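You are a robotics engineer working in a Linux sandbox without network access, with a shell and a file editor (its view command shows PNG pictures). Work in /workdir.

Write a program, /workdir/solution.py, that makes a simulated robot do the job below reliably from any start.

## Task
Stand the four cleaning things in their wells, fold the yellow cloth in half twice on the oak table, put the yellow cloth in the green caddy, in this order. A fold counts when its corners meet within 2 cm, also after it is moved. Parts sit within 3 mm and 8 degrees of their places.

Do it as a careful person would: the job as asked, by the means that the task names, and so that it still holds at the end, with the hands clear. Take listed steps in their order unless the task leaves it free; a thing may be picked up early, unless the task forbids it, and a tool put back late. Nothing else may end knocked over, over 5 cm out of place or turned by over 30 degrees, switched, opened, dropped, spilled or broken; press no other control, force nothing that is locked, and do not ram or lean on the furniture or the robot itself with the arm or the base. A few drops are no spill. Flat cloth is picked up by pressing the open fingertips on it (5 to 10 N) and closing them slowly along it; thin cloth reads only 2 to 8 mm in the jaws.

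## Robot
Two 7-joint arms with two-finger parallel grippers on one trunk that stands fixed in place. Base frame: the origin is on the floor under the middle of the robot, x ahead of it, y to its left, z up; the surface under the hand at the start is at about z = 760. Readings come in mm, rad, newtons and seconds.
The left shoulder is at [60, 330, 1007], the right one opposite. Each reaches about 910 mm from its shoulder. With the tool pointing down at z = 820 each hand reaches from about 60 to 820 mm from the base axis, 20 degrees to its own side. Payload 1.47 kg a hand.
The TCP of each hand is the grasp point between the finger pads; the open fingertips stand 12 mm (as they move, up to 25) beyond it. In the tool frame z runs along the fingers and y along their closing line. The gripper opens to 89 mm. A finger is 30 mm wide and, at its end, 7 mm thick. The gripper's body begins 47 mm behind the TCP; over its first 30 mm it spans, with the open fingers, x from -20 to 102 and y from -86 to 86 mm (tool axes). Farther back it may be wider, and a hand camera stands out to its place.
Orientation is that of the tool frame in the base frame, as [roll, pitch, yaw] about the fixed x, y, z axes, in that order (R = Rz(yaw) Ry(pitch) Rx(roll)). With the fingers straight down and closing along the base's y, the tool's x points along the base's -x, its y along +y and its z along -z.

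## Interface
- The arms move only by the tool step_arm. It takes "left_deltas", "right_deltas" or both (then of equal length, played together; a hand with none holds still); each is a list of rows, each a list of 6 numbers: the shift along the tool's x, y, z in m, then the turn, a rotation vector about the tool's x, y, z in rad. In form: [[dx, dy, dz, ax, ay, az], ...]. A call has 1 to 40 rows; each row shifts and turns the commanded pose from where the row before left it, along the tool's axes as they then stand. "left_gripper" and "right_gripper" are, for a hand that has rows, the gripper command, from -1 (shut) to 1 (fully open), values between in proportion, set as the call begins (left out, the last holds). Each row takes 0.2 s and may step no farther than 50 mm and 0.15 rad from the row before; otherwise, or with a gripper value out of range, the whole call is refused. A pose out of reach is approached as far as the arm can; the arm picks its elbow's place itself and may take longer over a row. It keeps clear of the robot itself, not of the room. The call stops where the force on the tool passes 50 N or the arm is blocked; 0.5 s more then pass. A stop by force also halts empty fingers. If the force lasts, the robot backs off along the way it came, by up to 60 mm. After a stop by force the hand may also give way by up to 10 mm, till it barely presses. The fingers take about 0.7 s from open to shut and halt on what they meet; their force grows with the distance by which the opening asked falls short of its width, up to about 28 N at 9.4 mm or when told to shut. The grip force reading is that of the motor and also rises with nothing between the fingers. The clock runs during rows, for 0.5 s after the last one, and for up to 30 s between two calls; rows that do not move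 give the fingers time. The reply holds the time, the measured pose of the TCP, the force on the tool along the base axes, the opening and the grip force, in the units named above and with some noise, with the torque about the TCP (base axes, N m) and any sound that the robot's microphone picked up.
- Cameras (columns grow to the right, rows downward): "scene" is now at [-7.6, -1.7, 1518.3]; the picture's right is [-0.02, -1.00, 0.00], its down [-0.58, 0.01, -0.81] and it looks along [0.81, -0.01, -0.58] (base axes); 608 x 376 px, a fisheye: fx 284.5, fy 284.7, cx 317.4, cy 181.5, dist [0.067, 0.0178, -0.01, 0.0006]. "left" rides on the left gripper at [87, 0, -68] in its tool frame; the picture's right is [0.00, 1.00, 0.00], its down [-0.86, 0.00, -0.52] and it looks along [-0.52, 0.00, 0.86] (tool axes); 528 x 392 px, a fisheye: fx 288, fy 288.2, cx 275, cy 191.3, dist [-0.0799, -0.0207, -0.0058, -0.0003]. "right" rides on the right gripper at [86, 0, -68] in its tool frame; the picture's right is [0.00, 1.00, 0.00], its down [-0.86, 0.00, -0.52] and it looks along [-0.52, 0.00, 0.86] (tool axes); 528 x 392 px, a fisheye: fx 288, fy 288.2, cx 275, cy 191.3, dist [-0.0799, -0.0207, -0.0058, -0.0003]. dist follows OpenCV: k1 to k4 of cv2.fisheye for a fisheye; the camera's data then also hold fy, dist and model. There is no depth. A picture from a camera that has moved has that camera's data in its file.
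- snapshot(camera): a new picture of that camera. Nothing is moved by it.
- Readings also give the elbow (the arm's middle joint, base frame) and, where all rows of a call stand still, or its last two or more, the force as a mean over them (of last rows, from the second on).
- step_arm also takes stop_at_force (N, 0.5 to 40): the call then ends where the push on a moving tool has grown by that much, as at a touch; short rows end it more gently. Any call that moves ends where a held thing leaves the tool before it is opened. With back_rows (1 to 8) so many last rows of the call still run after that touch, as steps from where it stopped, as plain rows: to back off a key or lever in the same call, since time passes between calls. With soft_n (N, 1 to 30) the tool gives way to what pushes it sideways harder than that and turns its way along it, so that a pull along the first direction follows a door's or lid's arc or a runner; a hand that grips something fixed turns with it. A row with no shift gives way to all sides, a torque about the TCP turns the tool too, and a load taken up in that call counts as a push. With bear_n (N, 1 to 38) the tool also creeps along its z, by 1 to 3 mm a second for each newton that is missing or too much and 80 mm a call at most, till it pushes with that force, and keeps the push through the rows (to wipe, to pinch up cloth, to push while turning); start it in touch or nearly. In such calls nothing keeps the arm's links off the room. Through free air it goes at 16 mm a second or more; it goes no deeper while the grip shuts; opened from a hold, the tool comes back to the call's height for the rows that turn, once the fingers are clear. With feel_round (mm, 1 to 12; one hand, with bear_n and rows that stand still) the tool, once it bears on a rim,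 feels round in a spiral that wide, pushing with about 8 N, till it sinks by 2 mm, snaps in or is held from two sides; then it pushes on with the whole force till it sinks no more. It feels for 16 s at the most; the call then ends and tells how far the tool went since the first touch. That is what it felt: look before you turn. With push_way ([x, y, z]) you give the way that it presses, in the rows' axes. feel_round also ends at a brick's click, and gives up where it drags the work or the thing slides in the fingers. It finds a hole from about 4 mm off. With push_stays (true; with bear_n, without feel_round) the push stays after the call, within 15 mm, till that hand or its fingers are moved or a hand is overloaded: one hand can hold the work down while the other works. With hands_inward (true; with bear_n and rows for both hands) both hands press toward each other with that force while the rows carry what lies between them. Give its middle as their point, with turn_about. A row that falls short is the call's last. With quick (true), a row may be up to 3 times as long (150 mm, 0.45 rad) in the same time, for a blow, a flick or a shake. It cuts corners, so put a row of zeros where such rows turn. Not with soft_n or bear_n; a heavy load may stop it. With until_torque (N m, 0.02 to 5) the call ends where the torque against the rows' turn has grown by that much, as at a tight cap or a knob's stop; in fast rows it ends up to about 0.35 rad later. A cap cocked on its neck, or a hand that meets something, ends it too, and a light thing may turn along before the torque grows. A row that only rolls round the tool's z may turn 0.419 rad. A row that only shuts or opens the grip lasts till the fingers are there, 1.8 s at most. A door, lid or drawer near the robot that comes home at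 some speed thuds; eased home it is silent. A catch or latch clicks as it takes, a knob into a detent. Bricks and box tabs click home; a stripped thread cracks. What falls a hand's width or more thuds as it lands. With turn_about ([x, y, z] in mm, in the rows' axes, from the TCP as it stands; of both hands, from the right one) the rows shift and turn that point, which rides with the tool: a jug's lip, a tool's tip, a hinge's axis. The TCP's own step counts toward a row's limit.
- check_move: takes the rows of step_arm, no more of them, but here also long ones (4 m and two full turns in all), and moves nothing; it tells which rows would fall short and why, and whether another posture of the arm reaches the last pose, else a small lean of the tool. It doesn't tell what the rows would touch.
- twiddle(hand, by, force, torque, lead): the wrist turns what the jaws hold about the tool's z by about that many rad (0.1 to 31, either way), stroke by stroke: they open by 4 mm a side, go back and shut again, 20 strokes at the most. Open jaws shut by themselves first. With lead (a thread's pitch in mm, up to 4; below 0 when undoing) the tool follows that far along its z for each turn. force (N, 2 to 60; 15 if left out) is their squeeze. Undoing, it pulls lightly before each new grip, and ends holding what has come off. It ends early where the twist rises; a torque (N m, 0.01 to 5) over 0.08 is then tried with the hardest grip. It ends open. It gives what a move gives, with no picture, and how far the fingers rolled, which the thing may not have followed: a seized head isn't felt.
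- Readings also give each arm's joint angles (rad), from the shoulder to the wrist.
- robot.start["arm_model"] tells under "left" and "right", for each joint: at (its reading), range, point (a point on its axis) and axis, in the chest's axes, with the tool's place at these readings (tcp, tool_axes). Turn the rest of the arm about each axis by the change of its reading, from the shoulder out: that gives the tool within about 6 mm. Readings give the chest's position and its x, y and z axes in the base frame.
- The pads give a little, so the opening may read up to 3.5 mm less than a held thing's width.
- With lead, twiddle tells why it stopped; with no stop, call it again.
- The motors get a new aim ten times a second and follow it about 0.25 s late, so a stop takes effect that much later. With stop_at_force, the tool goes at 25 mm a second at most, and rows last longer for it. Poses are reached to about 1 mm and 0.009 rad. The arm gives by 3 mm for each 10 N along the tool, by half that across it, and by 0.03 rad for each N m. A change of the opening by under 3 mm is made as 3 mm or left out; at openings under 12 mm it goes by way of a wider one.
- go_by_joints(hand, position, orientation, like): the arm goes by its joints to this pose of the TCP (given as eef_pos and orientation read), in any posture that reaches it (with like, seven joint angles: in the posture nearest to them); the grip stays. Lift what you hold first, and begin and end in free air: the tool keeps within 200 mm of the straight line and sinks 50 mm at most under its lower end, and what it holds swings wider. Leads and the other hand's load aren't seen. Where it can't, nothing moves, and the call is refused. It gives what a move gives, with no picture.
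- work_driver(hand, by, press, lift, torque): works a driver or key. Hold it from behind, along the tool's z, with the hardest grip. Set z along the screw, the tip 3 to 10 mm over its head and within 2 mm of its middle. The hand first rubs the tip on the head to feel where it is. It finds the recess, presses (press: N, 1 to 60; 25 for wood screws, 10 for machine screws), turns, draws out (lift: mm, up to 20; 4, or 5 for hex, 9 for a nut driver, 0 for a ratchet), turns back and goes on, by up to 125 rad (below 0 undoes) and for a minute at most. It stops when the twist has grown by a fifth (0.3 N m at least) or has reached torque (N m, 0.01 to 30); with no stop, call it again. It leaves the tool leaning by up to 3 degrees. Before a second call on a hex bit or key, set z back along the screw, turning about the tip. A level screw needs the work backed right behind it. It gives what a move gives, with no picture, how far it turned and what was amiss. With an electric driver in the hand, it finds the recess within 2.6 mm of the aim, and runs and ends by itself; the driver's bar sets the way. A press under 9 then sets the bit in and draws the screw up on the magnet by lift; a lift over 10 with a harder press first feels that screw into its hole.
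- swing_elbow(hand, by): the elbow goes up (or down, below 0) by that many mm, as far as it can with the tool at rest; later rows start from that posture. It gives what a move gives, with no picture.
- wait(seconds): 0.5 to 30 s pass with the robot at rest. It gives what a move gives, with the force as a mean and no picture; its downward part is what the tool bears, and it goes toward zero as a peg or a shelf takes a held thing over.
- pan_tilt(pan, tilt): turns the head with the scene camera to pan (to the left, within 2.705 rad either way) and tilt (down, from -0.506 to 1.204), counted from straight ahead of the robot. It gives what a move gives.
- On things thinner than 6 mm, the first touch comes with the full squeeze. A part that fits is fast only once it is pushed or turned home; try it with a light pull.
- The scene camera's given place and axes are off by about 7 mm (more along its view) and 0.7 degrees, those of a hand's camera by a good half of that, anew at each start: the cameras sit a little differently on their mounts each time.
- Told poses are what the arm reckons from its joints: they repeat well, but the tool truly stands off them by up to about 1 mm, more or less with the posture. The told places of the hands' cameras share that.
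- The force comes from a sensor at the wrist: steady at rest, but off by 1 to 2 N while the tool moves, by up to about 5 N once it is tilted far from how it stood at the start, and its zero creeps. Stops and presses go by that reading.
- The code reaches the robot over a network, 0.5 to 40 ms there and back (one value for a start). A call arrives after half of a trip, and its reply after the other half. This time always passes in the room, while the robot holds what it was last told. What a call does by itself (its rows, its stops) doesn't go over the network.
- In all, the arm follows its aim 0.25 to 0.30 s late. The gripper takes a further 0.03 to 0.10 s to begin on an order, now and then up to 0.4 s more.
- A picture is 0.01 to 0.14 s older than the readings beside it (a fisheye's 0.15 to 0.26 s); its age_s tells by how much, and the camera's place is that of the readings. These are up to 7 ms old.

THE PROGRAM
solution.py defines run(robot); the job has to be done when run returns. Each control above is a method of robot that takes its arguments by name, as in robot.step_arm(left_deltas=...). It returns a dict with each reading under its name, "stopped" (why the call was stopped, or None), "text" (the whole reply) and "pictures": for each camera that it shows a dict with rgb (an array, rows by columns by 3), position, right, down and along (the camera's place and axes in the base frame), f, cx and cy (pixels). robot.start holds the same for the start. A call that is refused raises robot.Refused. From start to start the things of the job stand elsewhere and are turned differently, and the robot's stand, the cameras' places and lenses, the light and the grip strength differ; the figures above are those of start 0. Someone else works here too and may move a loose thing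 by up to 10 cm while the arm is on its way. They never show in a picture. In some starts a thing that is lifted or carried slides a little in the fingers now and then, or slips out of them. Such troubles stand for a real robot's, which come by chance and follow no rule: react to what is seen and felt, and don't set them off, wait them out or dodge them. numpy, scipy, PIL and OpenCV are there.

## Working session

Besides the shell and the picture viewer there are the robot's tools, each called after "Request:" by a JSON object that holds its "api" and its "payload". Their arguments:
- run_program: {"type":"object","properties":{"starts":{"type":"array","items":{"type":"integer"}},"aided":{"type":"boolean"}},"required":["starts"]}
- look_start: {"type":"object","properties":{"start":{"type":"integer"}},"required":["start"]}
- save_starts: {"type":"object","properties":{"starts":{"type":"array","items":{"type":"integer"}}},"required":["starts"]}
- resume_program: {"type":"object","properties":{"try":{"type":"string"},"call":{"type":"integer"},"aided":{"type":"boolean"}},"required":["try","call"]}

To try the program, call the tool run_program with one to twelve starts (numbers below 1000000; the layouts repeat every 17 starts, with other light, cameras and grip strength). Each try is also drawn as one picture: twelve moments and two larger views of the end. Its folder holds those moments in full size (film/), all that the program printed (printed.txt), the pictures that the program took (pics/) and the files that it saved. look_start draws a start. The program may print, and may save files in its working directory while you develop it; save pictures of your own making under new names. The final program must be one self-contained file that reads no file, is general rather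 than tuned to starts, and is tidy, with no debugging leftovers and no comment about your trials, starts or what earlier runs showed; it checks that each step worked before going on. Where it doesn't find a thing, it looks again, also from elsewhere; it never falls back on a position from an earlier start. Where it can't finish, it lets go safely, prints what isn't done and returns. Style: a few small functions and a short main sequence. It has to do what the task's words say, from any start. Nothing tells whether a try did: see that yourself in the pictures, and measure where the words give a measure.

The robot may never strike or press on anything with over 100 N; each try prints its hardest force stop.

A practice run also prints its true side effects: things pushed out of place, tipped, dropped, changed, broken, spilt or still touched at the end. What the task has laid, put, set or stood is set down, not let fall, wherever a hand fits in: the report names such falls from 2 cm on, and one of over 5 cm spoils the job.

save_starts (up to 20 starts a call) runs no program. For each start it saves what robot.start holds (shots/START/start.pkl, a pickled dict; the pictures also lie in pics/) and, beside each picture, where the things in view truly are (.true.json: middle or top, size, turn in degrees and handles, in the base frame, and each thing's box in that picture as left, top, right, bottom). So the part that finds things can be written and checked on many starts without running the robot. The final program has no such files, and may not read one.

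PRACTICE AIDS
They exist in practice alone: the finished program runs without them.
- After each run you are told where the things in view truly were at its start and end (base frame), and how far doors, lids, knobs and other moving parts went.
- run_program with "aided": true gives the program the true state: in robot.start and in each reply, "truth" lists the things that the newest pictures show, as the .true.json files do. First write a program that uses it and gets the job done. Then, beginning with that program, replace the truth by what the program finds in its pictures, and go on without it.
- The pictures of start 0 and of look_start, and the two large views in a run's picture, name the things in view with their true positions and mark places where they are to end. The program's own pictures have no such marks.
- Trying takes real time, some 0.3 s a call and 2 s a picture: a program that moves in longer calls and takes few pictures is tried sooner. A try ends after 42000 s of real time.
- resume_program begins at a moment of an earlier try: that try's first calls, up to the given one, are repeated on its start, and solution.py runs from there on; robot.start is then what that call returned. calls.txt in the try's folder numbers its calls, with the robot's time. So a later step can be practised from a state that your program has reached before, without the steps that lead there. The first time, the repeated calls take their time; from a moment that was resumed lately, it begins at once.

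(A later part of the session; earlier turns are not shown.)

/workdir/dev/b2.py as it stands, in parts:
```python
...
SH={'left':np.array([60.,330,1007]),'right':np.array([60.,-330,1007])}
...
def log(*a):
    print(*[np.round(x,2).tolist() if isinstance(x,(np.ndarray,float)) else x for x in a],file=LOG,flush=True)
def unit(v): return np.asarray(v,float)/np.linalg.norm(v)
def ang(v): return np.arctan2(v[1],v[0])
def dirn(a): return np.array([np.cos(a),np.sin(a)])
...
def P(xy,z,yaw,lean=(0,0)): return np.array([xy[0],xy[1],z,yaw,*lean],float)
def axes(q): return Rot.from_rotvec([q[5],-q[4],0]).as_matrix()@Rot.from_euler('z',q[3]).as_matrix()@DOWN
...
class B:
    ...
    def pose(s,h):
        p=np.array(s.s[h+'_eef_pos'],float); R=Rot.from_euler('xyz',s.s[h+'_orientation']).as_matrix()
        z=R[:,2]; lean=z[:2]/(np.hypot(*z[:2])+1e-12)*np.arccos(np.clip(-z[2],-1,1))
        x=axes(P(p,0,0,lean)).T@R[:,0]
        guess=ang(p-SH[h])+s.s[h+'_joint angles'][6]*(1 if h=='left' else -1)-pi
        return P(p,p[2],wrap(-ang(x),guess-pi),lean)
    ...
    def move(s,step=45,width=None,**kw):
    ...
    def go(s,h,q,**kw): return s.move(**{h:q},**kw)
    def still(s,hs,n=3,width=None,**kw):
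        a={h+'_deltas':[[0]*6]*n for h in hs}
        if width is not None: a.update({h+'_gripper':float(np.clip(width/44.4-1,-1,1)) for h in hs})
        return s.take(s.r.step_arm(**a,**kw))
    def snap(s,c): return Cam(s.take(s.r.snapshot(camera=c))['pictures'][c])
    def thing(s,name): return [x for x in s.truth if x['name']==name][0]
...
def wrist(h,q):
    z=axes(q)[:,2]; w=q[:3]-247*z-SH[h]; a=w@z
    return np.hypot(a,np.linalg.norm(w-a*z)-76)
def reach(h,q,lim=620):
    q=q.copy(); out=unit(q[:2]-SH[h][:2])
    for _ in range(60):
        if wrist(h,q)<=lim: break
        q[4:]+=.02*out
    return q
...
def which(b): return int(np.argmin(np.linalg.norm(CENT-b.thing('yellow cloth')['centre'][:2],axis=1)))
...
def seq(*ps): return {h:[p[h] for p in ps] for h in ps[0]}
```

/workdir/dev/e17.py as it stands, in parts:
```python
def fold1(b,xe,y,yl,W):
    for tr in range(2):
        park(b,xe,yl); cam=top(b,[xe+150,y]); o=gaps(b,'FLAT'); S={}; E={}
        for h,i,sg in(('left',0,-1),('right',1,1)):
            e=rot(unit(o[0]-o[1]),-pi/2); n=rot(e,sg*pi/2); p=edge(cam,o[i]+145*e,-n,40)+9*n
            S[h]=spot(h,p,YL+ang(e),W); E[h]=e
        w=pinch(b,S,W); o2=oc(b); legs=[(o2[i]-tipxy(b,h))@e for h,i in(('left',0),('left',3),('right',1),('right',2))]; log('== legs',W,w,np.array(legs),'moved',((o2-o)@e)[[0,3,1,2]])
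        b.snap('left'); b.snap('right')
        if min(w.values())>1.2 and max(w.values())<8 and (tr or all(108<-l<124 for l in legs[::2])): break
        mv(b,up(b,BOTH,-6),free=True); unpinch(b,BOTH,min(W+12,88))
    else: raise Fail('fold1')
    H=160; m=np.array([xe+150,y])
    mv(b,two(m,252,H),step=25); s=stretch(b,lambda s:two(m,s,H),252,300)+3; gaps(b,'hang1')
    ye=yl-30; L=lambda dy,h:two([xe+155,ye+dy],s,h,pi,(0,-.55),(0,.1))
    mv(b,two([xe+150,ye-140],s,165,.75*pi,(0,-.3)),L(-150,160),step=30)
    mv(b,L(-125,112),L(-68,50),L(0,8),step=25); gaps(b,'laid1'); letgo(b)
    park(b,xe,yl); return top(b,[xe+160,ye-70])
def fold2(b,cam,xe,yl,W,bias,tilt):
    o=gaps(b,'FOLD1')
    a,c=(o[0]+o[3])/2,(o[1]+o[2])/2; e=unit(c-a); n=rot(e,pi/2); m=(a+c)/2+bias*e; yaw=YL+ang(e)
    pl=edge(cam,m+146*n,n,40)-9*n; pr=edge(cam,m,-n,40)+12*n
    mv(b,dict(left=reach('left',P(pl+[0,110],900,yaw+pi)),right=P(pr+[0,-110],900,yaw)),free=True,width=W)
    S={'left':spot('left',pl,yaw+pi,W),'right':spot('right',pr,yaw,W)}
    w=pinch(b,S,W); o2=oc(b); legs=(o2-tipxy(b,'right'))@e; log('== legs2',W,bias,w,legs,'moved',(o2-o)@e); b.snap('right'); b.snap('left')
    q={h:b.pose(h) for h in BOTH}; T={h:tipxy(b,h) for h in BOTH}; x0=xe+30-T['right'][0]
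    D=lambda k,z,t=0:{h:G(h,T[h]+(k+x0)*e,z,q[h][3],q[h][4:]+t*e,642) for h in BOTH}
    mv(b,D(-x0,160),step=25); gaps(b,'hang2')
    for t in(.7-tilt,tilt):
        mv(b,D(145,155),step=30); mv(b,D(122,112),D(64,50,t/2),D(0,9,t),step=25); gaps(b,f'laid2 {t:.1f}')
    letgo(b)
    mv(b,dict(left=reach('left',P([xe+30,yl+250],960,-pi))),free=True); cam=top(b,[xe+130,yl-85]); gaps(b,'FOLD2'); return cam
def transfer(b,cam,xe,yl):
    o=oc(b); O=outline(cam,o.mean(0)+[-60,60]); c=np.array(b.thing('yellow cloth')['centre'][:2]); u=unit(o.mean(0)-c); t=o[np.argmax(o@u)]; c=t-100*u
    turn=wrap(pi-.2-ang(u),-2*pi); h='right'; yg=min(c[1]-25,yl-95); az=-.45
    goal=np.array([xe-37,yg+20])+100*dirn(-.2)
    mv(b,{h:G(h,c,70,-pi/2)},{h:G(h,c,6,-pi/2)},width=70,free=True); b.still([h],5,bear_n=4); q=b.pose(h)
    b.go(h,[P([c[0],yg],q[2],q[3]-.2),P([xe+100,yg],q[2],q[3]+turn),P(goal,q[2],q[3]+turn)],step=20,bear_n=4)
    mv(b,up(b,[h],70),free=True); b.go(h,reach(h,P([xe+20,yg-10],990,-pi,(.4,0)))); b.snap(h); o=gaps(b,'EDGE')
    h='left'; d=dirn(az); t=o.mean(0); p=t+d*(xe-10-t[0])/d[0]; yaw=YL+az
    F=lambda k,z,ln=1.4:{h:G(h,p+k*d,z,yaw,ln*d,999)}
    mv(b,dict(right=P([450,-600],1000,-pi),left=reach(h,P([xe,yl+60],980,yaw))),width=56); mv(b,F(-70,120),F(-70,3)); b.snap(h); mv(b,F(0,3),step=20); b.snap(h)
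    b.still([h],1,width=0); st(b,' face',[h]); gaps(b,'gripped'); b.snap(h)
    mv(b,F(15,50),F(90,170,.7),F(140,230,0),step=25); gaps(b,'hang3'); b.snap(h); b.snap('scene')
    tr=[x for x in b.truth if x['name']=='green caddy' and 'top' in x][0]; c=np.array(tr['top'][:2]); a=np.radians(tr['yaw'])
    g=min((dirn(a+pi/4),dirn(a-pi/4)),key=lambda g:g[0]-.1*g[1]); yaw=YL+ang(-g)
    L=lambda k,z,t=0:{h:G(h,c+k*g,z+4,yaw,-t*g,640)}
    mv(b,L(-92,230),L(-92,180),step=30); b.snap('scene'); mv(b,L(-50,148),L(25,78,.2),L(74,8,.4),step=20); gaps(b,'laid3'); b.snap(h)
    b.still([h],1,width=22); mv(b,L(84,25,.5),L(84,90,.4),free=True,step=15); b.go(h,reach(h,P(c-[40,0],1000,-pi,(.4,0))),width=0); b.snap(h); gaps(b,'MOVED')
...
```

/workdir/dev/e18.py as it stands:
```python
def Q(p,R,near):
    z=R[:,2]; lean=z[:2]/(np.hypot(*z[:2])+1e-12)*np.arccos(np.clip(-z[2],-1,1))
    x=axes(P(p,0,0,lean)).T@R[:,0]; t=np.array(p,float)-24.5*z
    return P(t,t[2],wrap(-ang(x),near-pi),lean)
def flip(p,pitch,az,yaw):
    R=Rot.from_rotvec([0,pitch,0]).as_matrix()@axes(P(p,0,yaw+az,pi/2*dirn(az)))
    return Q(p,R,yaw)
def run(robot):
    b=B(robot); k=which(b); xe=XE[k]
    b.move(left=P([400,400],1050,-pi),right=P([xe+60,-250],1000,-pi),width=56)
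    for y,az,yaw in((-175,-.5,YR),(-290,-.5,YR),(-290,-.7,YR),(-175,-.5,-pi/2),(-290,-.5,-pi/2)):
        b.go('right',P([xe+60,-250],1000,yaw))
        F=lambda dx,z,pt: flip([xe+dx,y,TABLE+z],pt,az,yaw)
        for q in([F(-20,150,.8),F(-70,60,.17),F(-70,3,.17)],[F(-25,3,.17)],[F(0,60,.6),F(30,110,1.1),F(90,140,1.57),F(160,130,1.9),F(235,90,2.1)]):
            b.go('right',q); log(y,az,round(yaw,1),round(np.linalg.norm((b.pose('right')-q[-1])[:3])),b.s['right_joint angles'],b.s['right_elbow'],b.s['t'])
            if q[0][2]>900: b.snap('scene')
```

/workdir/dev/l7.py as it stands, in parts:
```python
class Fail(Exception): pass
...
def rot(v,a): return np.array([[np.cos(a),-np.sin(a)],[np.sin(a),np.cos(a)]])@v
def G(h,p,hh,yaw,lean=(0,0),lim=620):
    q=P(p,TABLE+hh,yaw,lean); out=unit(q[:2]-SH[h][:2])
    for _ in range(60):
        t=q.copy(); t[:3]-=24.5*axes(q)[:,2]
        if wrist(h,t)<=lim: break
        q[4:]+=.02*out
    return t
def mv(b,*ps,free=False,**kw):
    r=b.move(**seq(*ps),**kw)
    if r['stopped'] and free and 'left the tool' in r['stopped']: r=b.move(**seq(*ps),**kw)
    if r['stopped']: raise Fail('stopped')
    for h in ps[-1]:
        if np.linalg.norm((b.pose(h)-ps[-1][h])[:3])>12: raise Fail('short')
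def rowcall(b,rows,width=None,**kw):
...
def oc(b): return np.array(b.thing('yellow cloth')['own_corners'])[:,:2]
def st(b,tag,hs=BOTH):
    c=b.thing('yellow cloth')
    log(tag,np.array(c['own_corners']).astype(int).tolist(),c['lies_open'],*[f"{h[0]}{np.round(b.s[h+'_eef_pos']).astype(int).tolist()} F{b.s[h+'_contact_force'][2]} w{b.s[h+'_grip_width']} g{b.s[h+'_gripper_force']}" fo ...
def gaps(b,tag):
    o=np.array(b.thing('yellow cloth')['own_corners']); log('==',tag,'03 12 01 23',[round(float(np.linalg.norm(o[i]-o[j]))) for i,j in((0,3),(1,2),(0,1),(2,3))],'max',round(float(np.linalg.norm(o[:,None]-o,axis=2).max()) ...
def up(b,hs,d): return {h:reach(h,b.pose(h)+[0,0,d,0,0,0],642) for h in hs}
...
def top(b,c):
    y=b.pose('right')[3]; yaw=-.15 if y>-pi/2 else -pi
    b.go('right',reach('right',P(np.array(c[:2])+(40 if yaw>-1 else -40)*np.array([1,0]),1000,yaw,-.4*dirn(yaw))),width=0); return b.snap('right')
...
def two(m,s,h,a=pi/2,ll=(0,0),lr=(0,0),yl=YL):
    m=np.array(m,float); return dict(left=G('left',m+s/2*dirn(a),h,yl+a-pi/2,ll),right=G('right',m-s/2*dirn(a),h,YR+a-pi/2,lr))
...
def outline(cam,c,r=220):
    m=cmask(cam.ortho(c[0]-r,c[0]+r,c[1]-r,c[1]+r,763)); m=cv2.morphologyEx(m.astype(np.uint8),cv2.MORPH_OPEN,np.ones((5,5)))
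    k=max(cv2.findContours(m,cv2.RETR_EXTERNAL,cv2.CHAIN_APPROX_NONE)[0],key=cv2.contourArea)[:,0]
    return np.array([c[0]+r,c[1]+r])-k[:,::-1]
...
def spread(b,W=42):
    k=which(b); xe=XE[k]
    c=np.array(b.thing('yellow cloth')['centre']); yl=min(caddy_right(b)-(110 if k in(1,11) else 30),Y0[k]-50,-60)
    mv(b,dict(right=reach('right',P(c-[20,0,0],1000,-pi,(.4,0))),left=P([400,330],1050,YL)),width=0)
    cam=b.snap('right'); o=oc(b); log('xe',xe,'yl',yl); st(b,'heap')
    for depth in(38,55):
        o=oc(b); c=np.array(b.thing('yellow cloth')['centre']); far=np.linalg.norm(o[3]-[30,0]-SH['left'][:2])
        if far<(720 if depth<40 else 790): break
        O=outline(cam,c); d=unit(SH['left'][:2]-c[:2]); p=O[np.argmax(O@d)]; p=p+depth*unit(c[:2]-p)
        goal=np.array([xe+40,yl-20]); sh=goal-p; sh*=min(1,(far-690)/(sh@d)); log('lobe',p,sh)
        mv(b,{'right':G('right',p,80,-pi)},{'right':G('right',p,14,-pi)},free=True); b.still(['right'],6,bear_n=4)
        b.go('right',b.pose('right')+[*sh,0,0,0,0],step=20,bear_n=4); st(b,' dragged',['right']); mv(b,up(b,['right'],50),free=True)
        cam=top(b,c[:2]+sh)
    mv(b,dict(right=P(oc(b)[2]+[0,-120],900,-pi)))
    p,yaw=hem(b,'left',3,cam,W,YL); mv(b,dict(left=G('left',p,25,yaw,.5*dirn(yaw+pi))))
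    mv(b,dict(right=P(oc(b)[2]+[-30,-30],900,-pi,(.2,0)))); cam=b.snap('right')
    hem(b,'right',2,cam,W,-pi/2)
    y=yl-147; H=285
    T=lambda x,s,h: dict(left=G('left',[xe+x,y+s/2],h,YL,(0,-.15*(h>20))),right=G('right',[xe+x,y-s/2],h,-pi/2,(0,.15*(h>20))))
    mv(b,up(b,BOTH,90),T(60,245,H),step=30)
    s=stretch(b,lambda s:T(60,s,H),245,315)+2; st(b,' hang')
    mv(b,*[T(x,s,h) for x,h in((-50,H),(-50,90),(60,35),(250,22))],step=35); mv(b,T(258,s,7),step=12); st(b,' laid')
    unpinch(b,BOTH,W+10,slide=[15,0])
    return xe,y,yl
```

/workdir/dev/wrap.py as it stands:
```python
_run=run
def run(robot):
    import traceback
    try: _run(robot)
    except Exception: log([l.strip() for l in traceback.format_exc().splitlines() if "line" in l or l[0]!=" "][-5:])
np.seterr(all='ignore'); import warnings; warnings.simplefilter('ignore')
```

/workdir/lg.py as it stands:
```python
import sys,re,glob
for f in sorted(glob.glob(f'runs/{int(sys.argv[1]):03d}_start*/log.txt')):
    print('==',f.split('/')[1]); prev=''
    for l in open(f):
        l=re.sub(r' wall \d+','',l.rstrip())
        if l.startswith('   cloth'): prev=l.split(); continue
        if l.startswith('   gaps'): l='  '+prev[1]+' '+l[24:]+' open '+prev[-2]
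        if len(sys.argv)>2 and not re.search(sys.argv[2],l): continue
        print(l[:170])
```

View /workdir/v/a.png

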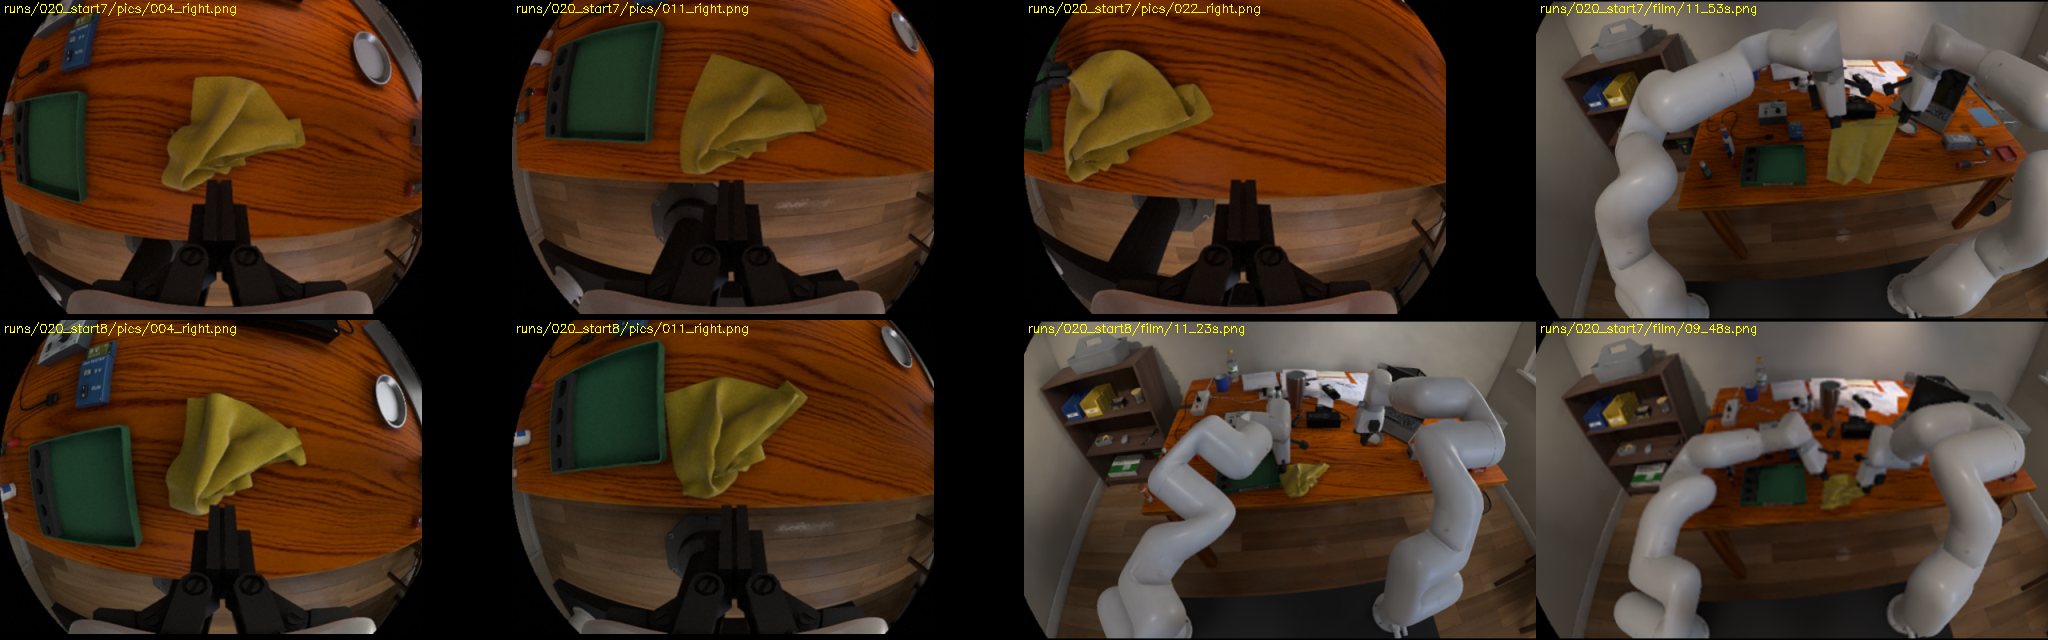

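```bash
cd /workdir; python - <<'E'
s=open('dev/l7.py').read()
a=s.index("    for depth in(38,55):"); z=s.index("    mv(b,dict(right=P(oc(b)[2]+[0,-120]")
s=s[:a]+'''    for depth in(40,60):
        o=oc(b); c=np.array(b.thing('yellow cloth')['centre']); far=np.linalg.norm(o[3]-[30,0]-SH['left'][:2])
        sh=np.array([xe+180,yl-35])-o[3]; sh[0]=min(sh[0],0)
        if far<725 or np.linalg.norm(sh)<45: break
        O=outline(cam,c); d=unit(sh); v=O-c[:2]; p=c[:2]+d*max(0,(v@d)[abs(v@rot(d,pi/2))<18].max()-depth); log('lobe',p,sh)
        mv(b,{'right':G('right',p,80,-pi)},{'right':G('right',p,20,-pi)},free=True); b.still(['right'],8,bear_n=4)
        b.go('right',b.pose('right')+[*sh,0,0,0,0],step=20,bear_n=4); st(b,' dragged',['right']); mv(b,up(b,['right'],50),free=True)
        cam=top(b,c[:2]+sh)
'''+s[z:]
s=s.replace('''    for h in ps[-1]:
        if np.linalg.norm((b.pose(h)-ps[-1][h])[:3])>12: raise Fail('short')''','''    err=lambda:max(np.linalg.norm((b.pose(h)-ps[-1][h])[:3]) for h in ps[-1])
    if 12<err()<60: log('RETRY',*[(b.s[h+'_contact_force'],b.s[h+'_joint angles']) for h in ps[-1]]); b.move(**seq(ps[-1]),**kw)
    if err()>12: raise Fail('short')''')
open('dev/l7.py','w').write(s)
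s=open('dev/e17.py').read()
s=s[:s.index('def fold2')].replace('ye=yl-30; L=lambda dy,h:two([xe+155,ye+dy]','ye=yl-10; L=lambda dy,h:two([xe+112,ye+dy]').replace("two([xe+150,ye-140]","two([xe+130,ye-140]").replace("top(b,[xe+160,ye-70])","top(b,[xe+110,ye-70])").replace("        b.snap('left'); b.snap('right')\n","")
t=open('dev/e18.py').read(); s+=t[:t.index('def flip')]+'''
def fold2(b,cam,xe,yl,c,hz):
    o=gaps(b,'FOLD1'); h='left'; az=-.5
    N,Fc=(o[0]+o[3])/2,(o[1]+o[2])/2; e=unit(Fc-N); n=rot(e,pi/2); t0=65
    p=N+t0*n; s0=(xe-11-p[0])/e[0]; p=p+s0*e; log('depth',s0,np.degrees(ang(e)))
    R0=axes(P(p,0,-pi/2+az,pi/2*dirn(az)))
    def F(k,z,pitch,base=p,turn=0):
        R=Rot.from_rotvec([0,0,turn]).as_matrix()@Rot.from_rotvec(pitch*np.r_[n,0]).as_matrix()@R0
        return {h:Q([*(base+k*e),TABLE+z],R,-pi/2)}
    mv(b,dict(right=P([xe+150,yl-420],1000,-pi),left=reach(h,P([xe-20,yl+60],960,-pi/2))),width=50)
    mv(b,F(-70,130,.7),F(-70,3,.12),F(0,3,.12),step=30); b.snap(h); b.still([h],1,width=0); st(b,' face',[h]); gaps(b,'gripped')
    mv(b,F(-25,35,.45),F(-45,95,1.0),F(-40,125,1.3),step=20); gaps(b,'lifted')
    mv(b,F(10,125,1.55),step=20); gaps(b,'mid')
    mv(b,dict(right=P([xe+130,yl-290],930,-pi/2,(0,.1)))); b.snap('right'); b.snap(h); b.snap('scene')
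    o=oc(b); Fc=(o[1]+o[2])/2; goal=Fc+t0*n-(s0+c)*e; log('goal',goal,wrist(h,F(0,hz,1.65,goal)[h]))
    mv(b,F(-55,100,1.65,goal),F(-15,55,1.65,goal),F(0,hz,1.65,goal),step=15); gaps(b,'laid2'); b.snap('right'); b.snap(h)
    b.still([h],1,width=36); gaps(b,'opened'); mv(b,F(8,hz+45,1.55,goal),free=True,step=12); gaps(b,'free')
    mv(b,dict(left=reach('left',P([xe+30,yl+250],960,-pi))),free=True); cam=top(b,[xe+100,yl-85]); gaps(b,'FOLD2'); return cam
'''
t=open('dev/e17.py').read(); t=t[t.index('def transfer'):t.index('V={')]
t=t.replace("mv(b,F(15,50),F(90,170,.7),F(140,230,0),step=25)","mv(b,F(15,50),F(50,150,.8),{h:G(h,[xe+40,yg+110],300,yaw,(0,0),630)},step=25)").replace("L(-92,230)","L(-92,300)").replace("b.snap(h); mv(b,F(0,3),step=20); b.snap(h)","mv(b,F(0,3),step=20)").replace("gaps(b,'gripped'); b.snap(h)","gaps(b,'gripped')")
s+=t+'''
def run(robot):
    b=B(robot); k=which(b); robot.pan_tilt(pan=-.1,tilt=.85); xe,y,yl=spread(b)
    cam=fold1(b,xe,y,yl,72)
    cam=fold2(b,cam,xe,yl,[8,12][k%2],[15,25][k%2]); transfer(b,cam,xe,yl)
'''
open('dev/e19.py','w').write(s)
E
cat dev/b2.py dev/cam.py dev/l7.py dev/e19.py dev/wrap.py > solution.py; python -c "import solution"; rm -f log.txt
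```

```text
(no output)
```

Request:
{"api": "run_program", "payload": {"starts": [0,12,4,8,11,13,7], "aided": true}}

```text
start 0: the program ran to its end; ended at 113 s after 57 calls; force stops 0; side effects: none; picture: runs/022_start0/film.png
truly, at the start (base frame, mm): green caddy middle [556.0, 246.0, 773.0], turned -87.0 degrees; screen spray middle [718.0, 230.0, 818.0], turned 180.0 degrees; alcohol bottle middle [601.0, 478.0, 805.0], turned -126.0 degrees; swab tube middle [761.0, 455.0, 804.0], turned 131.0 degrees; lens brush middle [615.0, 419.0, 805.0], turned -114.0 degrees; yellow cloth middle [586.0, -190.0, 775.0], its own corners [[614.0, -122.0, 767.0], [551.0, -170.0, 761.0], [543.0, -313.0, 761.0], [700.0, -167.0, 762.0]], 27% lying open; green caddy top [557.0, 217.0, 764.0], turned -87.0 degrees; fan tester switch middle [755.0, 58.0, 788.0], turned to -9.0 degrees (shut -9.0, open 9.0); fan tester middle [791.0, 50.0, 776.0], turned -90.0 degrees; mains connector middle [765.0, 173.0, 767.0], turned 0.0 degrees; fan tester battery middle [832.0, 50.0, 771.0], turned -90.0 degrees
truly, at the end (base frame, mm): green caddy middle [556.0, 246.0, 773.0], turned -87.0 degrees; screen spray middle [718.0, 230.0, 818.0], turned 180.0 degrees; alcohol bottle middle [601.0, 478.0, 805.0], turned -126.0 degrees; swab tube middle [761.0, 455.0, 804.0], turned 131.0 degrees; lens brush middle [615.0, 419.0, 805.0], turned -114.0 degrees; yellow cloth middle [548.0, -119.0, 761.0], its own corners [[403.0, -190.0, 747.0], [690.0, -185.0, 769.0], [696.0, -178.0, 768.0], [411.0, -186.0, 744.0]], 47% lying open; green caddy top [557.0, 217.0, 764.0], turned -87.0 degrees; cover screw middle [615.0, -638.0, 799.0], turned -94.0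 degrees; cover screw middle [655.0, -641.0, 799.0], turned -94.0 degrees; parts dish middle [765.0, -490.0, 770.0], turned -90.0 degrees; brick cover middle [630.0, -715.0, 797.0], turned -94.0 degrees; grey power brick middle [630.0, -715.0, 777.0], turned -94.0 degrees; cross screwdriver middle [505.0, -730.0, 775.0], turned -88.0 degrees; cover screw middle [605.0, -790.0, 799.0], turned -94.0 degrees; cover screw middle [644.0, -792.0, 799.0], turned -94.0 degrees; laptop middle [891.0, -639.0, 768.0], turned -138.0 degrees
truly, parts that move: fan tester switch turns from -9 (shut) to 9 (open) degrees: -9 at the start, -9 to -9 on the way, -9 at the end; current dial turns from 0 (shut) to 240 (open) degrees: -0 at the start, -0 to -0 on the way, -0 at the end; quiet fan rotor turns from 0 (shut) to 360 (open) degrees: 0 at the start, 0 to 0 on the way, 0 at the end; blower rotor turns from 0 (shut) to 360 (open) degrees: 0 at the start, 0 to 0 on the way, 0 at the end; load switch turns from -9 (shut) to 9 (open) degrees: -9 at the start, -9 to -9 on the way, -9 at the end

start 12: the program ran to its end; ended at 126 s after 66 calls; force stops 0; side effects: none; picture: runs/022_start12/film.png
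truly, at the start (base frame, mm): green caddy middle [568.0, -21.0, 773.0], turned -81.0 degrees; screen spray middle [751.0, 321.0, 818.0], turned 107.0 degrees; alcohol bottle middle [546.0, 352.0, 805.0], turned 34.0 degrees; swab tube middle [536.0, 206.0, 804.0], turned 127.0 degrees; lens brush middle [669.0, 215.0, 805.0], turned -100.0 degrees; yellow cloth middle [608.0, -329.0, 776.0], its own corners [[602.0, -260.0, 770.0], [571.0, -327.0, 761.0], [608.0, -451.0, 764.0], [700.0, -263.0, 761.0]], 27% lying open; green caddy top [573.0, -50.0, 764.0], turned -81.0 degrees; fan tester switch middle [755.0, -42.0, 788.0], turned to -9.0 degrees (shut -9.0, open 9.0)
truly, at the end (base frame, mm): green caddy middle [595.0, 39.0, 773.0], turned -86.0 degrees; screen spray middle [751.0, 321.0, 818.0], turned 107.0 degrees; alcohol bottle middle [546.0, 352.0, 805.0], turned 34.0 degrees; swab tube middle [536.0, 206.0, 804.0], turned 127.0 degrees; lens brush middle [669.0, 215.0, 805.0], turned -100.0 degrees; yellow cloth middle [536.0, -248.0, 763.0], its own corners [[409.0, -357.0, 753.0], [696.0, -311.0, 764.0], [656.0, -307.0, 761.0], [417.0, -217.0, 713.0]], 51% lying open; green caddy top [598.0, 10.0, 764.0], turned -86.0 degrees; cover screw middle [615.0, -738.0, 799.0], turned -94.0 degrees; cover screw middle [655.0, -741.0, 799.0], turned -94.0 degrees; brick cover middle [630.0, -815.0, 797.0], turned -94.0 degrees; parts dish middle [765.0, -590.0, 770.0], turned -90.0 degrees; grey power brick middle [630.0, -815.0, 777.0], turned -94.0 degrees; cross screwdriver middle [505.0, -830.0, 775.0], turned -88.0 degrees; cover screw middle [605.0, -890.0, 799.0], turned -94.0 degrees; cover screw middle [644.0, -892.0, 799.0], turned -94.0 degrees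; laptop middle [891.0, -739.0, 768.0], turned -138.0 degrees
truly, parts that move: fan tester switch turns from -9 (shut) to 9 (open) degrees: -9 at the start, -9 to -9 on the way, -9 at the end; blower rotor turns from 0 (shut) to 360 (open) degrees: 0 at the start, 0 to 0 on the way, 0 at the end; current dial turns from 0 (shut) to 240 (open) degrees: -0 at the start, -0 to -0 on the way, -0 at the end; load switch turns from -9 (shut) to 9 (open) degrees: -9 at the start, -9 to -9 on the way, -9 at the end

start 4: the program ran to its end; ended at 106 s after 57 calls; force stops 0; side effects: none; picture: runs/022_start4/film.png
truly, at the start (base frame, mm): green caddy middle [454.0, 161.0, 773.0], turned -90.0 degrees; screen spray middle [701.0, 235.0, 818.0], turned 43.0 degrees; alcohol bottle middle [397.0, 371.0, 805.0], turned -63.0 degrees; swab tube middle [456.0, 377.0, 804.0], turned -136.0 degrees; lens brush middle [696.0, 388.0, 805.0], turned -99.0 degrees; yellow cloth middle [473.0, -270.0, 777.0], its own corners [[504.0, -208.0, 761.0], [432.0, -256.0, 761.0], [405.0, -385.0, 761.0], [579.0, -250.0, 761.0]], 27% lying open; green caddy top [454.0, 132.0, 764.0], turned -90.0 degrees; mains connector middle [665.0, 123.0, 767.0], turned 0.0 degrees; fan tester switch middle [655.0, 8.0, 788.0], turned to -9.0 degrees (shut -9.0, open 9.0); fan tester middle [690.0, 0.0, 776.0], turned -90.0 degrees; load switch middle [779.0, 131.0, 818.0], turned to -9.0 degrees (shut -9.0, open 9.0)
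truly, at the end (base frame, mm): green caddy middle [454.0, 161.0, 773.0], turned -90.0 degrees; screen spray middle [701.0, 235.0, 818.0], turned 43.0 degrees; alcohol bottle middle [397.0, 371.0, 805.0], turned -63.0 degrees; swab tube middle [456.0, 377.0, 804.0], turned -136.0 degrees; lens brush middle [696.0, 388.0, 805.0], turned -99.0 degrees; yellow cloth middle [448.0, -118.0, 761.0], its own corners [[306.0, -188.0, 742.0], [590.0, -186.0, 763.0], [596.0, -181.0, 763.0], [311.0, -182.0, 739.0]], 47% lying open; green caddy top [454.0, 132.0, 764.0], turned -90.0 degrees; cover screw middle [515.0, -688.0, 799.0], turned -94.0 degrees; cover screw middle [555.0, -691.0, 799.0], turned -94.0 degrees; parts dish middle [665.0, -540.0, 770.0], turned -90.0 degrees; brick cover middle [530.0, -765.0, 797.0], turned -94.0 degrees; grey power brick middle [530.0, -765.0, 777.0], turned -94.0 degrees; cross screwdriver middle [405.0, -780.0, 775.0], turned -88.0 degrees; base cover middle [791.0, -319.0, 800.0], turned -94.0 degrees; cover screw middle [505.0, -840.0, 799.0], turned -94.0 degrees; power brick middle [791.0, -325.0, 780.0], turned -94.0 degrees
truly, parts that move: fan tester switch turns from -9 (shut) to 9 (open) degrees: -9 at the start, -9 to -9 on the way, -9 at the end; load switch turns from -9 (shut) to 9 (open) degrees: -9 at the start, -9 to -9 on the way, -9 at the end; current dial turns from 0 (shut) to 240 (open) degrees: -0 at the start, -0 to -0 on the way, -0 at the end; quiet fan rotor turns from 0 (shut) to 360 (open) degrees: 0 at the start, 0 to 0 on the way, 0 at the end; blower rotor turns from 0 (shut) to 360 (open) degrees: 0 at the start, 0 to 0 on the way, 0 at the end

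start 8: the program ran to its end; ended at 47 s after 25 calls; force stops 0; side effects: cc cloth is still touched; picture: runs/022_start8/film.png
truly, at the start (base frame, mm): green caddy middle [640.0, 100.0, 773.0], turned -86.0 degrees; screen spray middle [625.0, 379.0, 818.0], turned 126.0 degrees; alcohol bottle middle [735.0, 457.0, 805.0], turned -103.0 degrees; swab tube middle [537.0, 500.0, 804.0], turned 22.0 degrees; lens brush middle [742.0, 324.0, 805.0], turned -67.0 degrees; yellow cloth middle [684.0, -161.0, 776.0], its own corners [[696.0, -92.0, 765.0], [648.0, -161.0, 761.0], [686.0, -289.0, 767.0], [781.0, -112.0, 761.0]], 25% lying open; green caddy top [642.0, 71.0, 764.0], turned -86.0 degrees
truly, at the end (base frame, mm): green caddy middle [640.0, 100.0, 773.0], turned -86.0 degrees; screen spray middle [625.0, 379.0, 818.0], turned 126.0 degrees; alcohol bottle middle [735.0, 457.0, 805.0], turned -103.0 degrees; swab tube middle [537.0, 500.0, 804.0], turned 22.0 degrees; lens brush middle [742.0, 324.0, 805.0], turned -67.0 degrees; yellow cloth middle [543.0, -375.0, 890.0], its own corners [[539.0, -331.0, 768.0], [574.0, -427.0, 782.0], [597.0, -305.0, 1003.0], [576.0, -339.0, 869.0]], 15% lying open; green caddy top [642.0, 71.0, 764.0], turned -86.0 degrees; fan tester switch middle [805.0, 58.0, 788.0], turned to -9.0 degrees (shut -9.0, open 9.0); fan tester middle [841.0, 50.0, 776.0], turned -90.0 degrees; parts dish middle [815.0, -490.0, 770.0], turned -90.0 degrees
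truly, parts that move: fan tester switch turns from -9 (shut) to 9 (open) degrees: -9 at the start, -9 to -9 on the way, -9 at the end; current dial turns from 0 (shut) to 240 (open) degrees: -0 at the start, -0 to -0 on the way, -0 at the end

start 11: the program ran to its end; ended at 103 s after 52 calls; force stops 0; side effects: none; picture: runs/022_start11/film.png
truly, at the start (base frame, mm): green caddy middle [575.0, 162.0, 773.0], turned 114.0 degrees; screen spray middle [506.0, 408.0, 818.0], turned -118.0 degrees; alcohol bottle middle [600.0, 359.0, 805.0], turned -151.0 degrees; swab tube middle [781.0, 446.0, 804.0], turned 82.0 degrees; lens brush middle [683.0, 392.0, 805.0], turned -90.0 degrees; yellow cloth middle [594.0, -161.0, 776.0], its own corners [[600.0, -96.0, 771.0], [562.0, -157.0, 761.0], [595.0, -280.0, 761.0], [678.0, -93.0, 761.0]], 25% lying open; green caddy top [563.0, 188.0, 764.0], turned 114.0 degrees
truly, at the end (base frame, mm): green caddy middle [575.0, 162.0, 773.0], turned 114.0 degrees; screen spray middle [506.0, 408.0, 818.0], turned -118.0 degrees; alcohol bottle middle [600.0, 359.0, 805.0], turned -151.0 degrees; swab tube middle [781.0, 446.0, 804.0], turned 82.0 degrees; lens brush middle [683.0, 392.0, 805.0], turned -90.0 degrees; yellow cloth middle [542.0, -161.0, 761.0], its own corners [[404.0, -231.0, 734.0], [683.0, -229.0, 764.0], [687.0, -223.0, 761.0], [409.0, -225.0, 731.0]], 48% lying open; green caddy top [563.0, 188.0, 764.0], turned 114.0 degrees; cover screw middle [615.0, -688.0, 799.0], turned -94.0 degrees; cover screw middle [655.0, -691.0, 799.0], turned -94.0 degrees; parts dish middle [765.0, -540.0, 770.0], turned -90.0 degrees; brick cover middle [630.0, -765.0, 797.0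], turned -94.0 degrees; grey power brick middle [630.0, -765.0, 777.0], turned -94.0 degrees; cross screwdriver middle [505.0, -780.0, 775.0], turned -88.0 degrees; cover screw middle [605.0, -840.0, 799.0], turned -94.0 degrees; cover screw middle [644.0, -842.0, 799.0], turned -94.0 degrees; base cover middle [891.0, -319.0, 800.0], turned -94.0 degrees
truly, parts that move: fan tester switch turns from -9 (shut) to 9 (open) degrees: -9 at the start, -9 to -9 on the way, -9 at the end; current dial turns from 0 (shut) to 240 (open) degrees: -0 at the start, -0 to -0 on the way, -0 at the end; load switch turns from -9 (shut) to 9 (open) degrees: -9 at the start, -9 to -9 on the way, -9 at the end; blower rotor turns from 0 (shut) to 360 (open) degrees: 0 at the start, 0 to 0 on the way, 0 at the end; quiet fan rotor turns from 0 (shut) to 360 (open) degrees: 0 at the start, 0 to 0 on the way, 0 at the end

start 13: the program ran to its end; ended at 114 s after 62 calls; force stops 0; side effects: none; picture: runs/022_start13/film.png
truly, at the start (base frame, mm): green caddy middle [546.0, 8.0, 773.0], turned -89.0 degrees; screen spray middle [439.0, 278.0, 818.0], turned 171.0 degrees; alcohol bottle middle [774.0, 129.0, 805.0], turned 175.0 degrees; swab tube middle [584.0, 246.0, 804.0], turned 39.0 degrees; lens brush middle [687.0, 153.0, 805.0], turned -61.0 degrees; yellow cloth middle [590.0, -317.0, 776.0], its own corners [[612.0, -248.0, 761.0], [553.0, -302.0, 761.0], [550.0, -438.0, 761.0], [698.0, -287.0, 761.0]], 27% lying open; green caddy top [546.0, -21.0, 764.0], turned -89.0 degrees; fan tester switch middle [705.0, -92.0, 788.0], turned to -9.0 degrees (shut -9.0, open 9.0); fan tester middle [740.0, -100.0, 776.0], turned -90.0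 degrees; mains connector middle [715.0, 23.0, 767.0], turned 0.0 degrees; fan tester battery middle [782.0, -100.0, 771.0], turned -90.0 degrees
truly, at the end (base frame, mm): green caddy middle [546.0, 8.0, 773.0], turned -89.0 degrees; screen spray middle [439.0, 278.0, 818.0], turned 171.0 degrees; alcohol bottle middle [774.0, 129.0, 805.0], turned 175.0 degrees; swab tube middle [584.0, 246.0, 804.0], turned 39.0 degrees; lens brush middle [687.0, 153.0, 805.0], turned -61.0 degrees; yellow cloth middle [509.0, -213.0, 762.0], its own corners [[372.0, -305.0, 760.0], [660.0, -273.0, 763.0], [651.0, -269.0, 761.0], [357.0, -269.0, 755.0]], 53% lying open; green caddy top [546.0, -21.0, 764.0], turned -89.0 degrees; cover screw middle [565.0, -788.0, 799.0], turned -94.0 degrees; parts dish middle [715.0, -640.0, 770.0], turned -90.0 degrees; cover screw middle [605.0, -791.0, 799.0], turned -94.0 degrees; brick cover middle [580.0, -865.0, 797.0], turned -94.0 degrees; grey power brick middle [580.0, -865.0, 777.0], turned -94.0 degrees; cross screwdriver middle [455.0, -880.0, 775.0], turned -88.0 degrees; base cover middle [841.0, -419.0, 800.0], turned -94.0 degrees; power brick middle [841.0, -425.0, 780.0], turned -94.0 degrees; cover screw middle [555.0, -940.0, 799.0], turned -94.0 degrees
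truly, parts that move: fan tester switch turns from -9 (shut) to 9 (open) degrees: -9 at the start, -9 to -9 on the way, -9 at the end; current dial turns from 0 (shut) to 240 (open) degrees: -0 at the start, -0 to -0 on the way, -0 at the end; load switch turns from -9 (shut) to 9 (open) degrees: -9 at the start, -9 to -9 on the way, -9 at the end; blower rotor turns from 0 (shut) to 360 (open) degrees: 0 at the start, 0 to 0 on the way, 0 at the end; quiet fan rotor turns from 0 (shut) to 360 (open) degrees: 0 at the start, 0 to 0 on the way, 0 at the end

start 7: the program ran to its end; ended at 130 s after 68 calls; force stops 0; side effects: none; picture: runs/022_start7/film.png
truly, at the start (base frame, mm): green caddy middle [597.0, 51.0, 773.0], turned -94.0 degrees; screen spray middle [697.0, 237.0, 818.0], turned 176.0 degrees; alcohol bottle middle [568.0, 318.0, 805.0], turned 33.0 degrees; swab tube middle [778.0, 268.0, 804.0], turned -141.0 degrees; lens brush middle [610.0, 215.0, 805.0], turned -107.0 degrees; yellow cloth middle [598.0, -306.0, 774.0], its own corners [[617.0, -236.0, 761.0], [557.0, -301.0, 761.0], [596.0, -440.0, 761.0], [692.0, -270.0, 761.0]], 25% lying open; green caddy top [595.0, 22.0, 764.0], turned -94.0 degrees
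truly, at the end (base frame, mm): green caddy middle [597.0, 51.0, 773.0], turned -94.0 degrees; screen spray middle [697.0, 237.0, 818.0], turned 176.0 degrees; alcohol bottle middle [568.0, 318.0, 805.0], turned 33.0 degrees; swab tube middle [778.0, 268.0, 804.0], turned -141.0 degrees; lens brush middle [610.0, 215.0, 805.0], turned -107.0 degrees; yellow cloth middle [549.0, -170.0, 760.0], its own corners [[409.0, -240.0, 739.0], [690.0, -236.0, 764.0], [697.0, -235.0, 761.0], [414.0, -234.0, 736.0]], 46% lying open; green caddy top [595.0, 22.0, 764.0], turned -94.0 degrees; cover screw middle [615.0, -738.0, 799.0], turned -94.0 degrees; cover screw middle [655.0, -741.0, 799.0], turned -94.0 degrees; parts dish middle [765.0, -590.0, 770.0], turned -90.0 degrees; brick cover middle [630.0, -815.0, 797.0], turned -94.0 degrees; grey power brick middle [630.0, -815.0, 777.0], turned -94.0 degrees; cross screwdriver middle [505.0, -830.0, 775.0], turned -88.0 degrees; base cover middle [891.0, -369.0, 800.0], turned -94.0 degrees; cover screw middle [605.0, -890.0, 799.0], turned -94.0 degrees; power brick middle [891.0, -375.0, 780.0], turned -94.0 degrees
truly, parts that move: fan tester switch turns from -9 (shut) to 9 (open) degrees: -9 at the start, -9 to -9 on the way, -9 at the end; current dial turns from 0 (shut) to 240 (open) degrees: -0 at the start, -0 to -0 on the way, -0 at the end; load switch turns from -9 (shut) to 9 (open) degrees: -9 at the start, -9 to -9 on the way, -9 at the end; quiet fan rotor turns from 0 (shut) to 360 (open) degrees: 0 at the start, 0 to 0 on the way, 0 at the end
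```

```bash
cd /workdir; python lg.py 22 '==|Fail|Error|SHORT|STOP|Trace|RETRY|depth|goal' | sed -e 's/03 12 01 23//' -e 's/\[\[.*\]\] t/t/' | cut -c1-200
```

```text
== 022_start0
== FLAT  [292, 240, 291, 285] max 399 open 0.94 top 780.0 t 66.9
== legs 72 {'left': 4.3, 'right': 4.0} [-116.89, 117.14, -112.82, 113.21] moved [27.01, -30.03, 31.01, 17.01]
== hang1  [10, 13, 283, 286] max 295 open 0.07 top 935.0 t 89.5
== laid1  [9, 9, 291, 290] max 297 open 0.46 top 784.0 t 96.5
== FOLD1  [9, 9, 288, 286] max 294 open 0.47 top 776.0 t 104.7
depth 18.48 1.3
SHORT left [-68.05, -1.45, 73.16, 0.11, -0.26, 0.07]
['File "solution.py", line 317, in run', 'File "solution.py", line 313, in run', 'File "solution.py", line 284, in fold2', 'File "solution.py", line 150, in mv', '<run_pa
== 022_start11
== FLAT  [293, 231, 292, 290] max 407 open 0.93 top 778.0 t 55.5
== legs 72 {'left': 3.6, 'right': 2.7} [-116.77, 117.23, -114.69, 83.31] moved [27.0, -32.0, 29.0, -4.0]
== hang1  [5, 11, 288, 291] max 293 open 0.08 top 949.0 t 80.1
== laid1  [13, 8, 290, 286] max 294 open 0.46 top 796.0 t 86.4
== FOLD1  [8, 8, 281, 280] max 284 open 0.48 top 780.0 t 93.7
depth 17.97 0.41
SHORT left [-69.15, -0.27, 36.94, 0.05, -0.14, 0.03]
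['File "solution.py", line 317, in run', 'File "solution.py", line 313, in run', 'File "solution.py", line 284, in fold2', 'File "solution.py", line 150, in mv', '<run_pa
== 022_start12
== FLAT  [291, 239, 290, 281] max 405 open 0.96 top 777.0 t 62.7
== legs 72 {'left': 4.0, 'right': 4.0} [-80.4, 114.56, -116.13, 87.84] moved [64.03, -31.99, 29.03, -6.02]
== FLAT  [234, 246, 280, 284] max 385 open 0.86 top 790.0 t 85.9
== legs 72 {'left': 3.6, 'right': 3.6} [-151.31, 47.98, -111.91, 109.07] moved [-6.44, -39.82, 31.98, 7.65]
== hang1  [116, 35, 273, 291] max 305 open 0.14 top 934.0 t 102.5
== laid1  [148, 40, 293, 285] max 324 open 0.48 top 784.0 t 108.7
== FOLD1  [146, 40, 291, 260] max 299 open 0.51 top 786.0 t 116.5
depth 5.6 -4.78
SHORT left [-69.66, 6.36, 44.02, 0.05, -0.16, 0.05]
['File "solution.py", line 317, in run', 'File "solution.py", line 313, in run', 'File "solution.py", line 284, in fold2', 'File "solution.py", line 150, in mv', '<run_pa
== 022_start13
== FLAT  [283, 233, 292, 289] max 399 open 0.91 top 780.0 t 67.5
== legs 72 {'left': 2.6, 'right': 3.6} [-116.38, 113.59, -114.43, 83.54] moved [27.99, -24.97, 30.01, -5.01]
== hang1  [37, 17, 282, 292] max 297 open 0.1 top 935.0 t 90.9
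== laid1  [39, 10, 290, 294] max 303 open 0.49 top 782.0 t 97.1
== FOLD1  [39, 10, 290, 294] max 303 open 0.53 top 776.0 t 104.4
depth 13.09 3.15
SHORT left [-60.65, 3.93, 141.31, 0.24, -0.53, 0.16]
['File "solution.py", line 317, in run', 'File "solution.py", line 313, in run', 'File "solution.py", line 284, in fold2', 'File "solution.py", line 150, in mv', '<run_pa
== 022_start4
== FLAT  [273, 232, 290, 281] max 386 open 0.91 top 782.0 t 63.6
== legs 72 {'left': 3.6, 'right': 4.0} [-117.2, 115.69, -114.3, 87.35] moved [27.13, -12.45, 30.18, 0.18]
== hang1  [10, 10, 288, 289] max 298 open 0.06 top 934.0 t 83.3
== laid1  [8, 8, 289, 291] max 295 open 0.45 top 782.0 t 89.4
== FOLD1  [8, 8, 285, 286] max 291 open 0.47 top 776.0 t 97.1
depth 15.84 0.3
SHORT left [-69.15, 0.17, 28.23, 0.04, -0.11, 0.02]
['File "solution.py", line 317, in run', 'File "solution.py", line 313, in run', 'File "solution.py", line 284, in fold2', 'File "solution.py", line 150, in mv', '<run_pa
== 022_start7
SHORT right [1.1, -0.11, -10.2, -0.0, 0.0, -0.0]
== FLAT  [290, 234, 293, 280] max 402 open 0.96 top 777.0 t 85.3
== legs 72 {'left': 4.4, 'right': 4.0} [-117.35, 115.79, -114.94, 84.11] moved [27.05, -29.1, 31.03, -3.86]
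== hang1  [7, 9, 286, 289] max 294 open 0.06 top 935.0 t 105.5
== laid1  [11, 8, 290, 291] max 297 open 0.46 top 782.0 t 111.8
== FOLD1  [8, 8, 282, 284] max 289 open 0.46 top 774.0 t 120.0
depth 12.85 0.3
SHORT left [-69.45, -0.01, 37.33, 0.06, -0.14, 0.03]
['File "solution.py", line 317, in run', 'File "solution.py", line 313, in run', 'File "solution.py", line 284, in fold2', 'File "solution.py", line 150, in mv', '<run_pa
== 022_start8
STOPPED stopped in row 11 (left hand): the held thing left the tool; the commanded pose is now the measured one
['File "solution.py", line 317, in run', 'File "solution.py", line 311, in run', 'File "solution.py", line 249, in spread', 'File "solution.py", line 147, in mv', '<run_p
```

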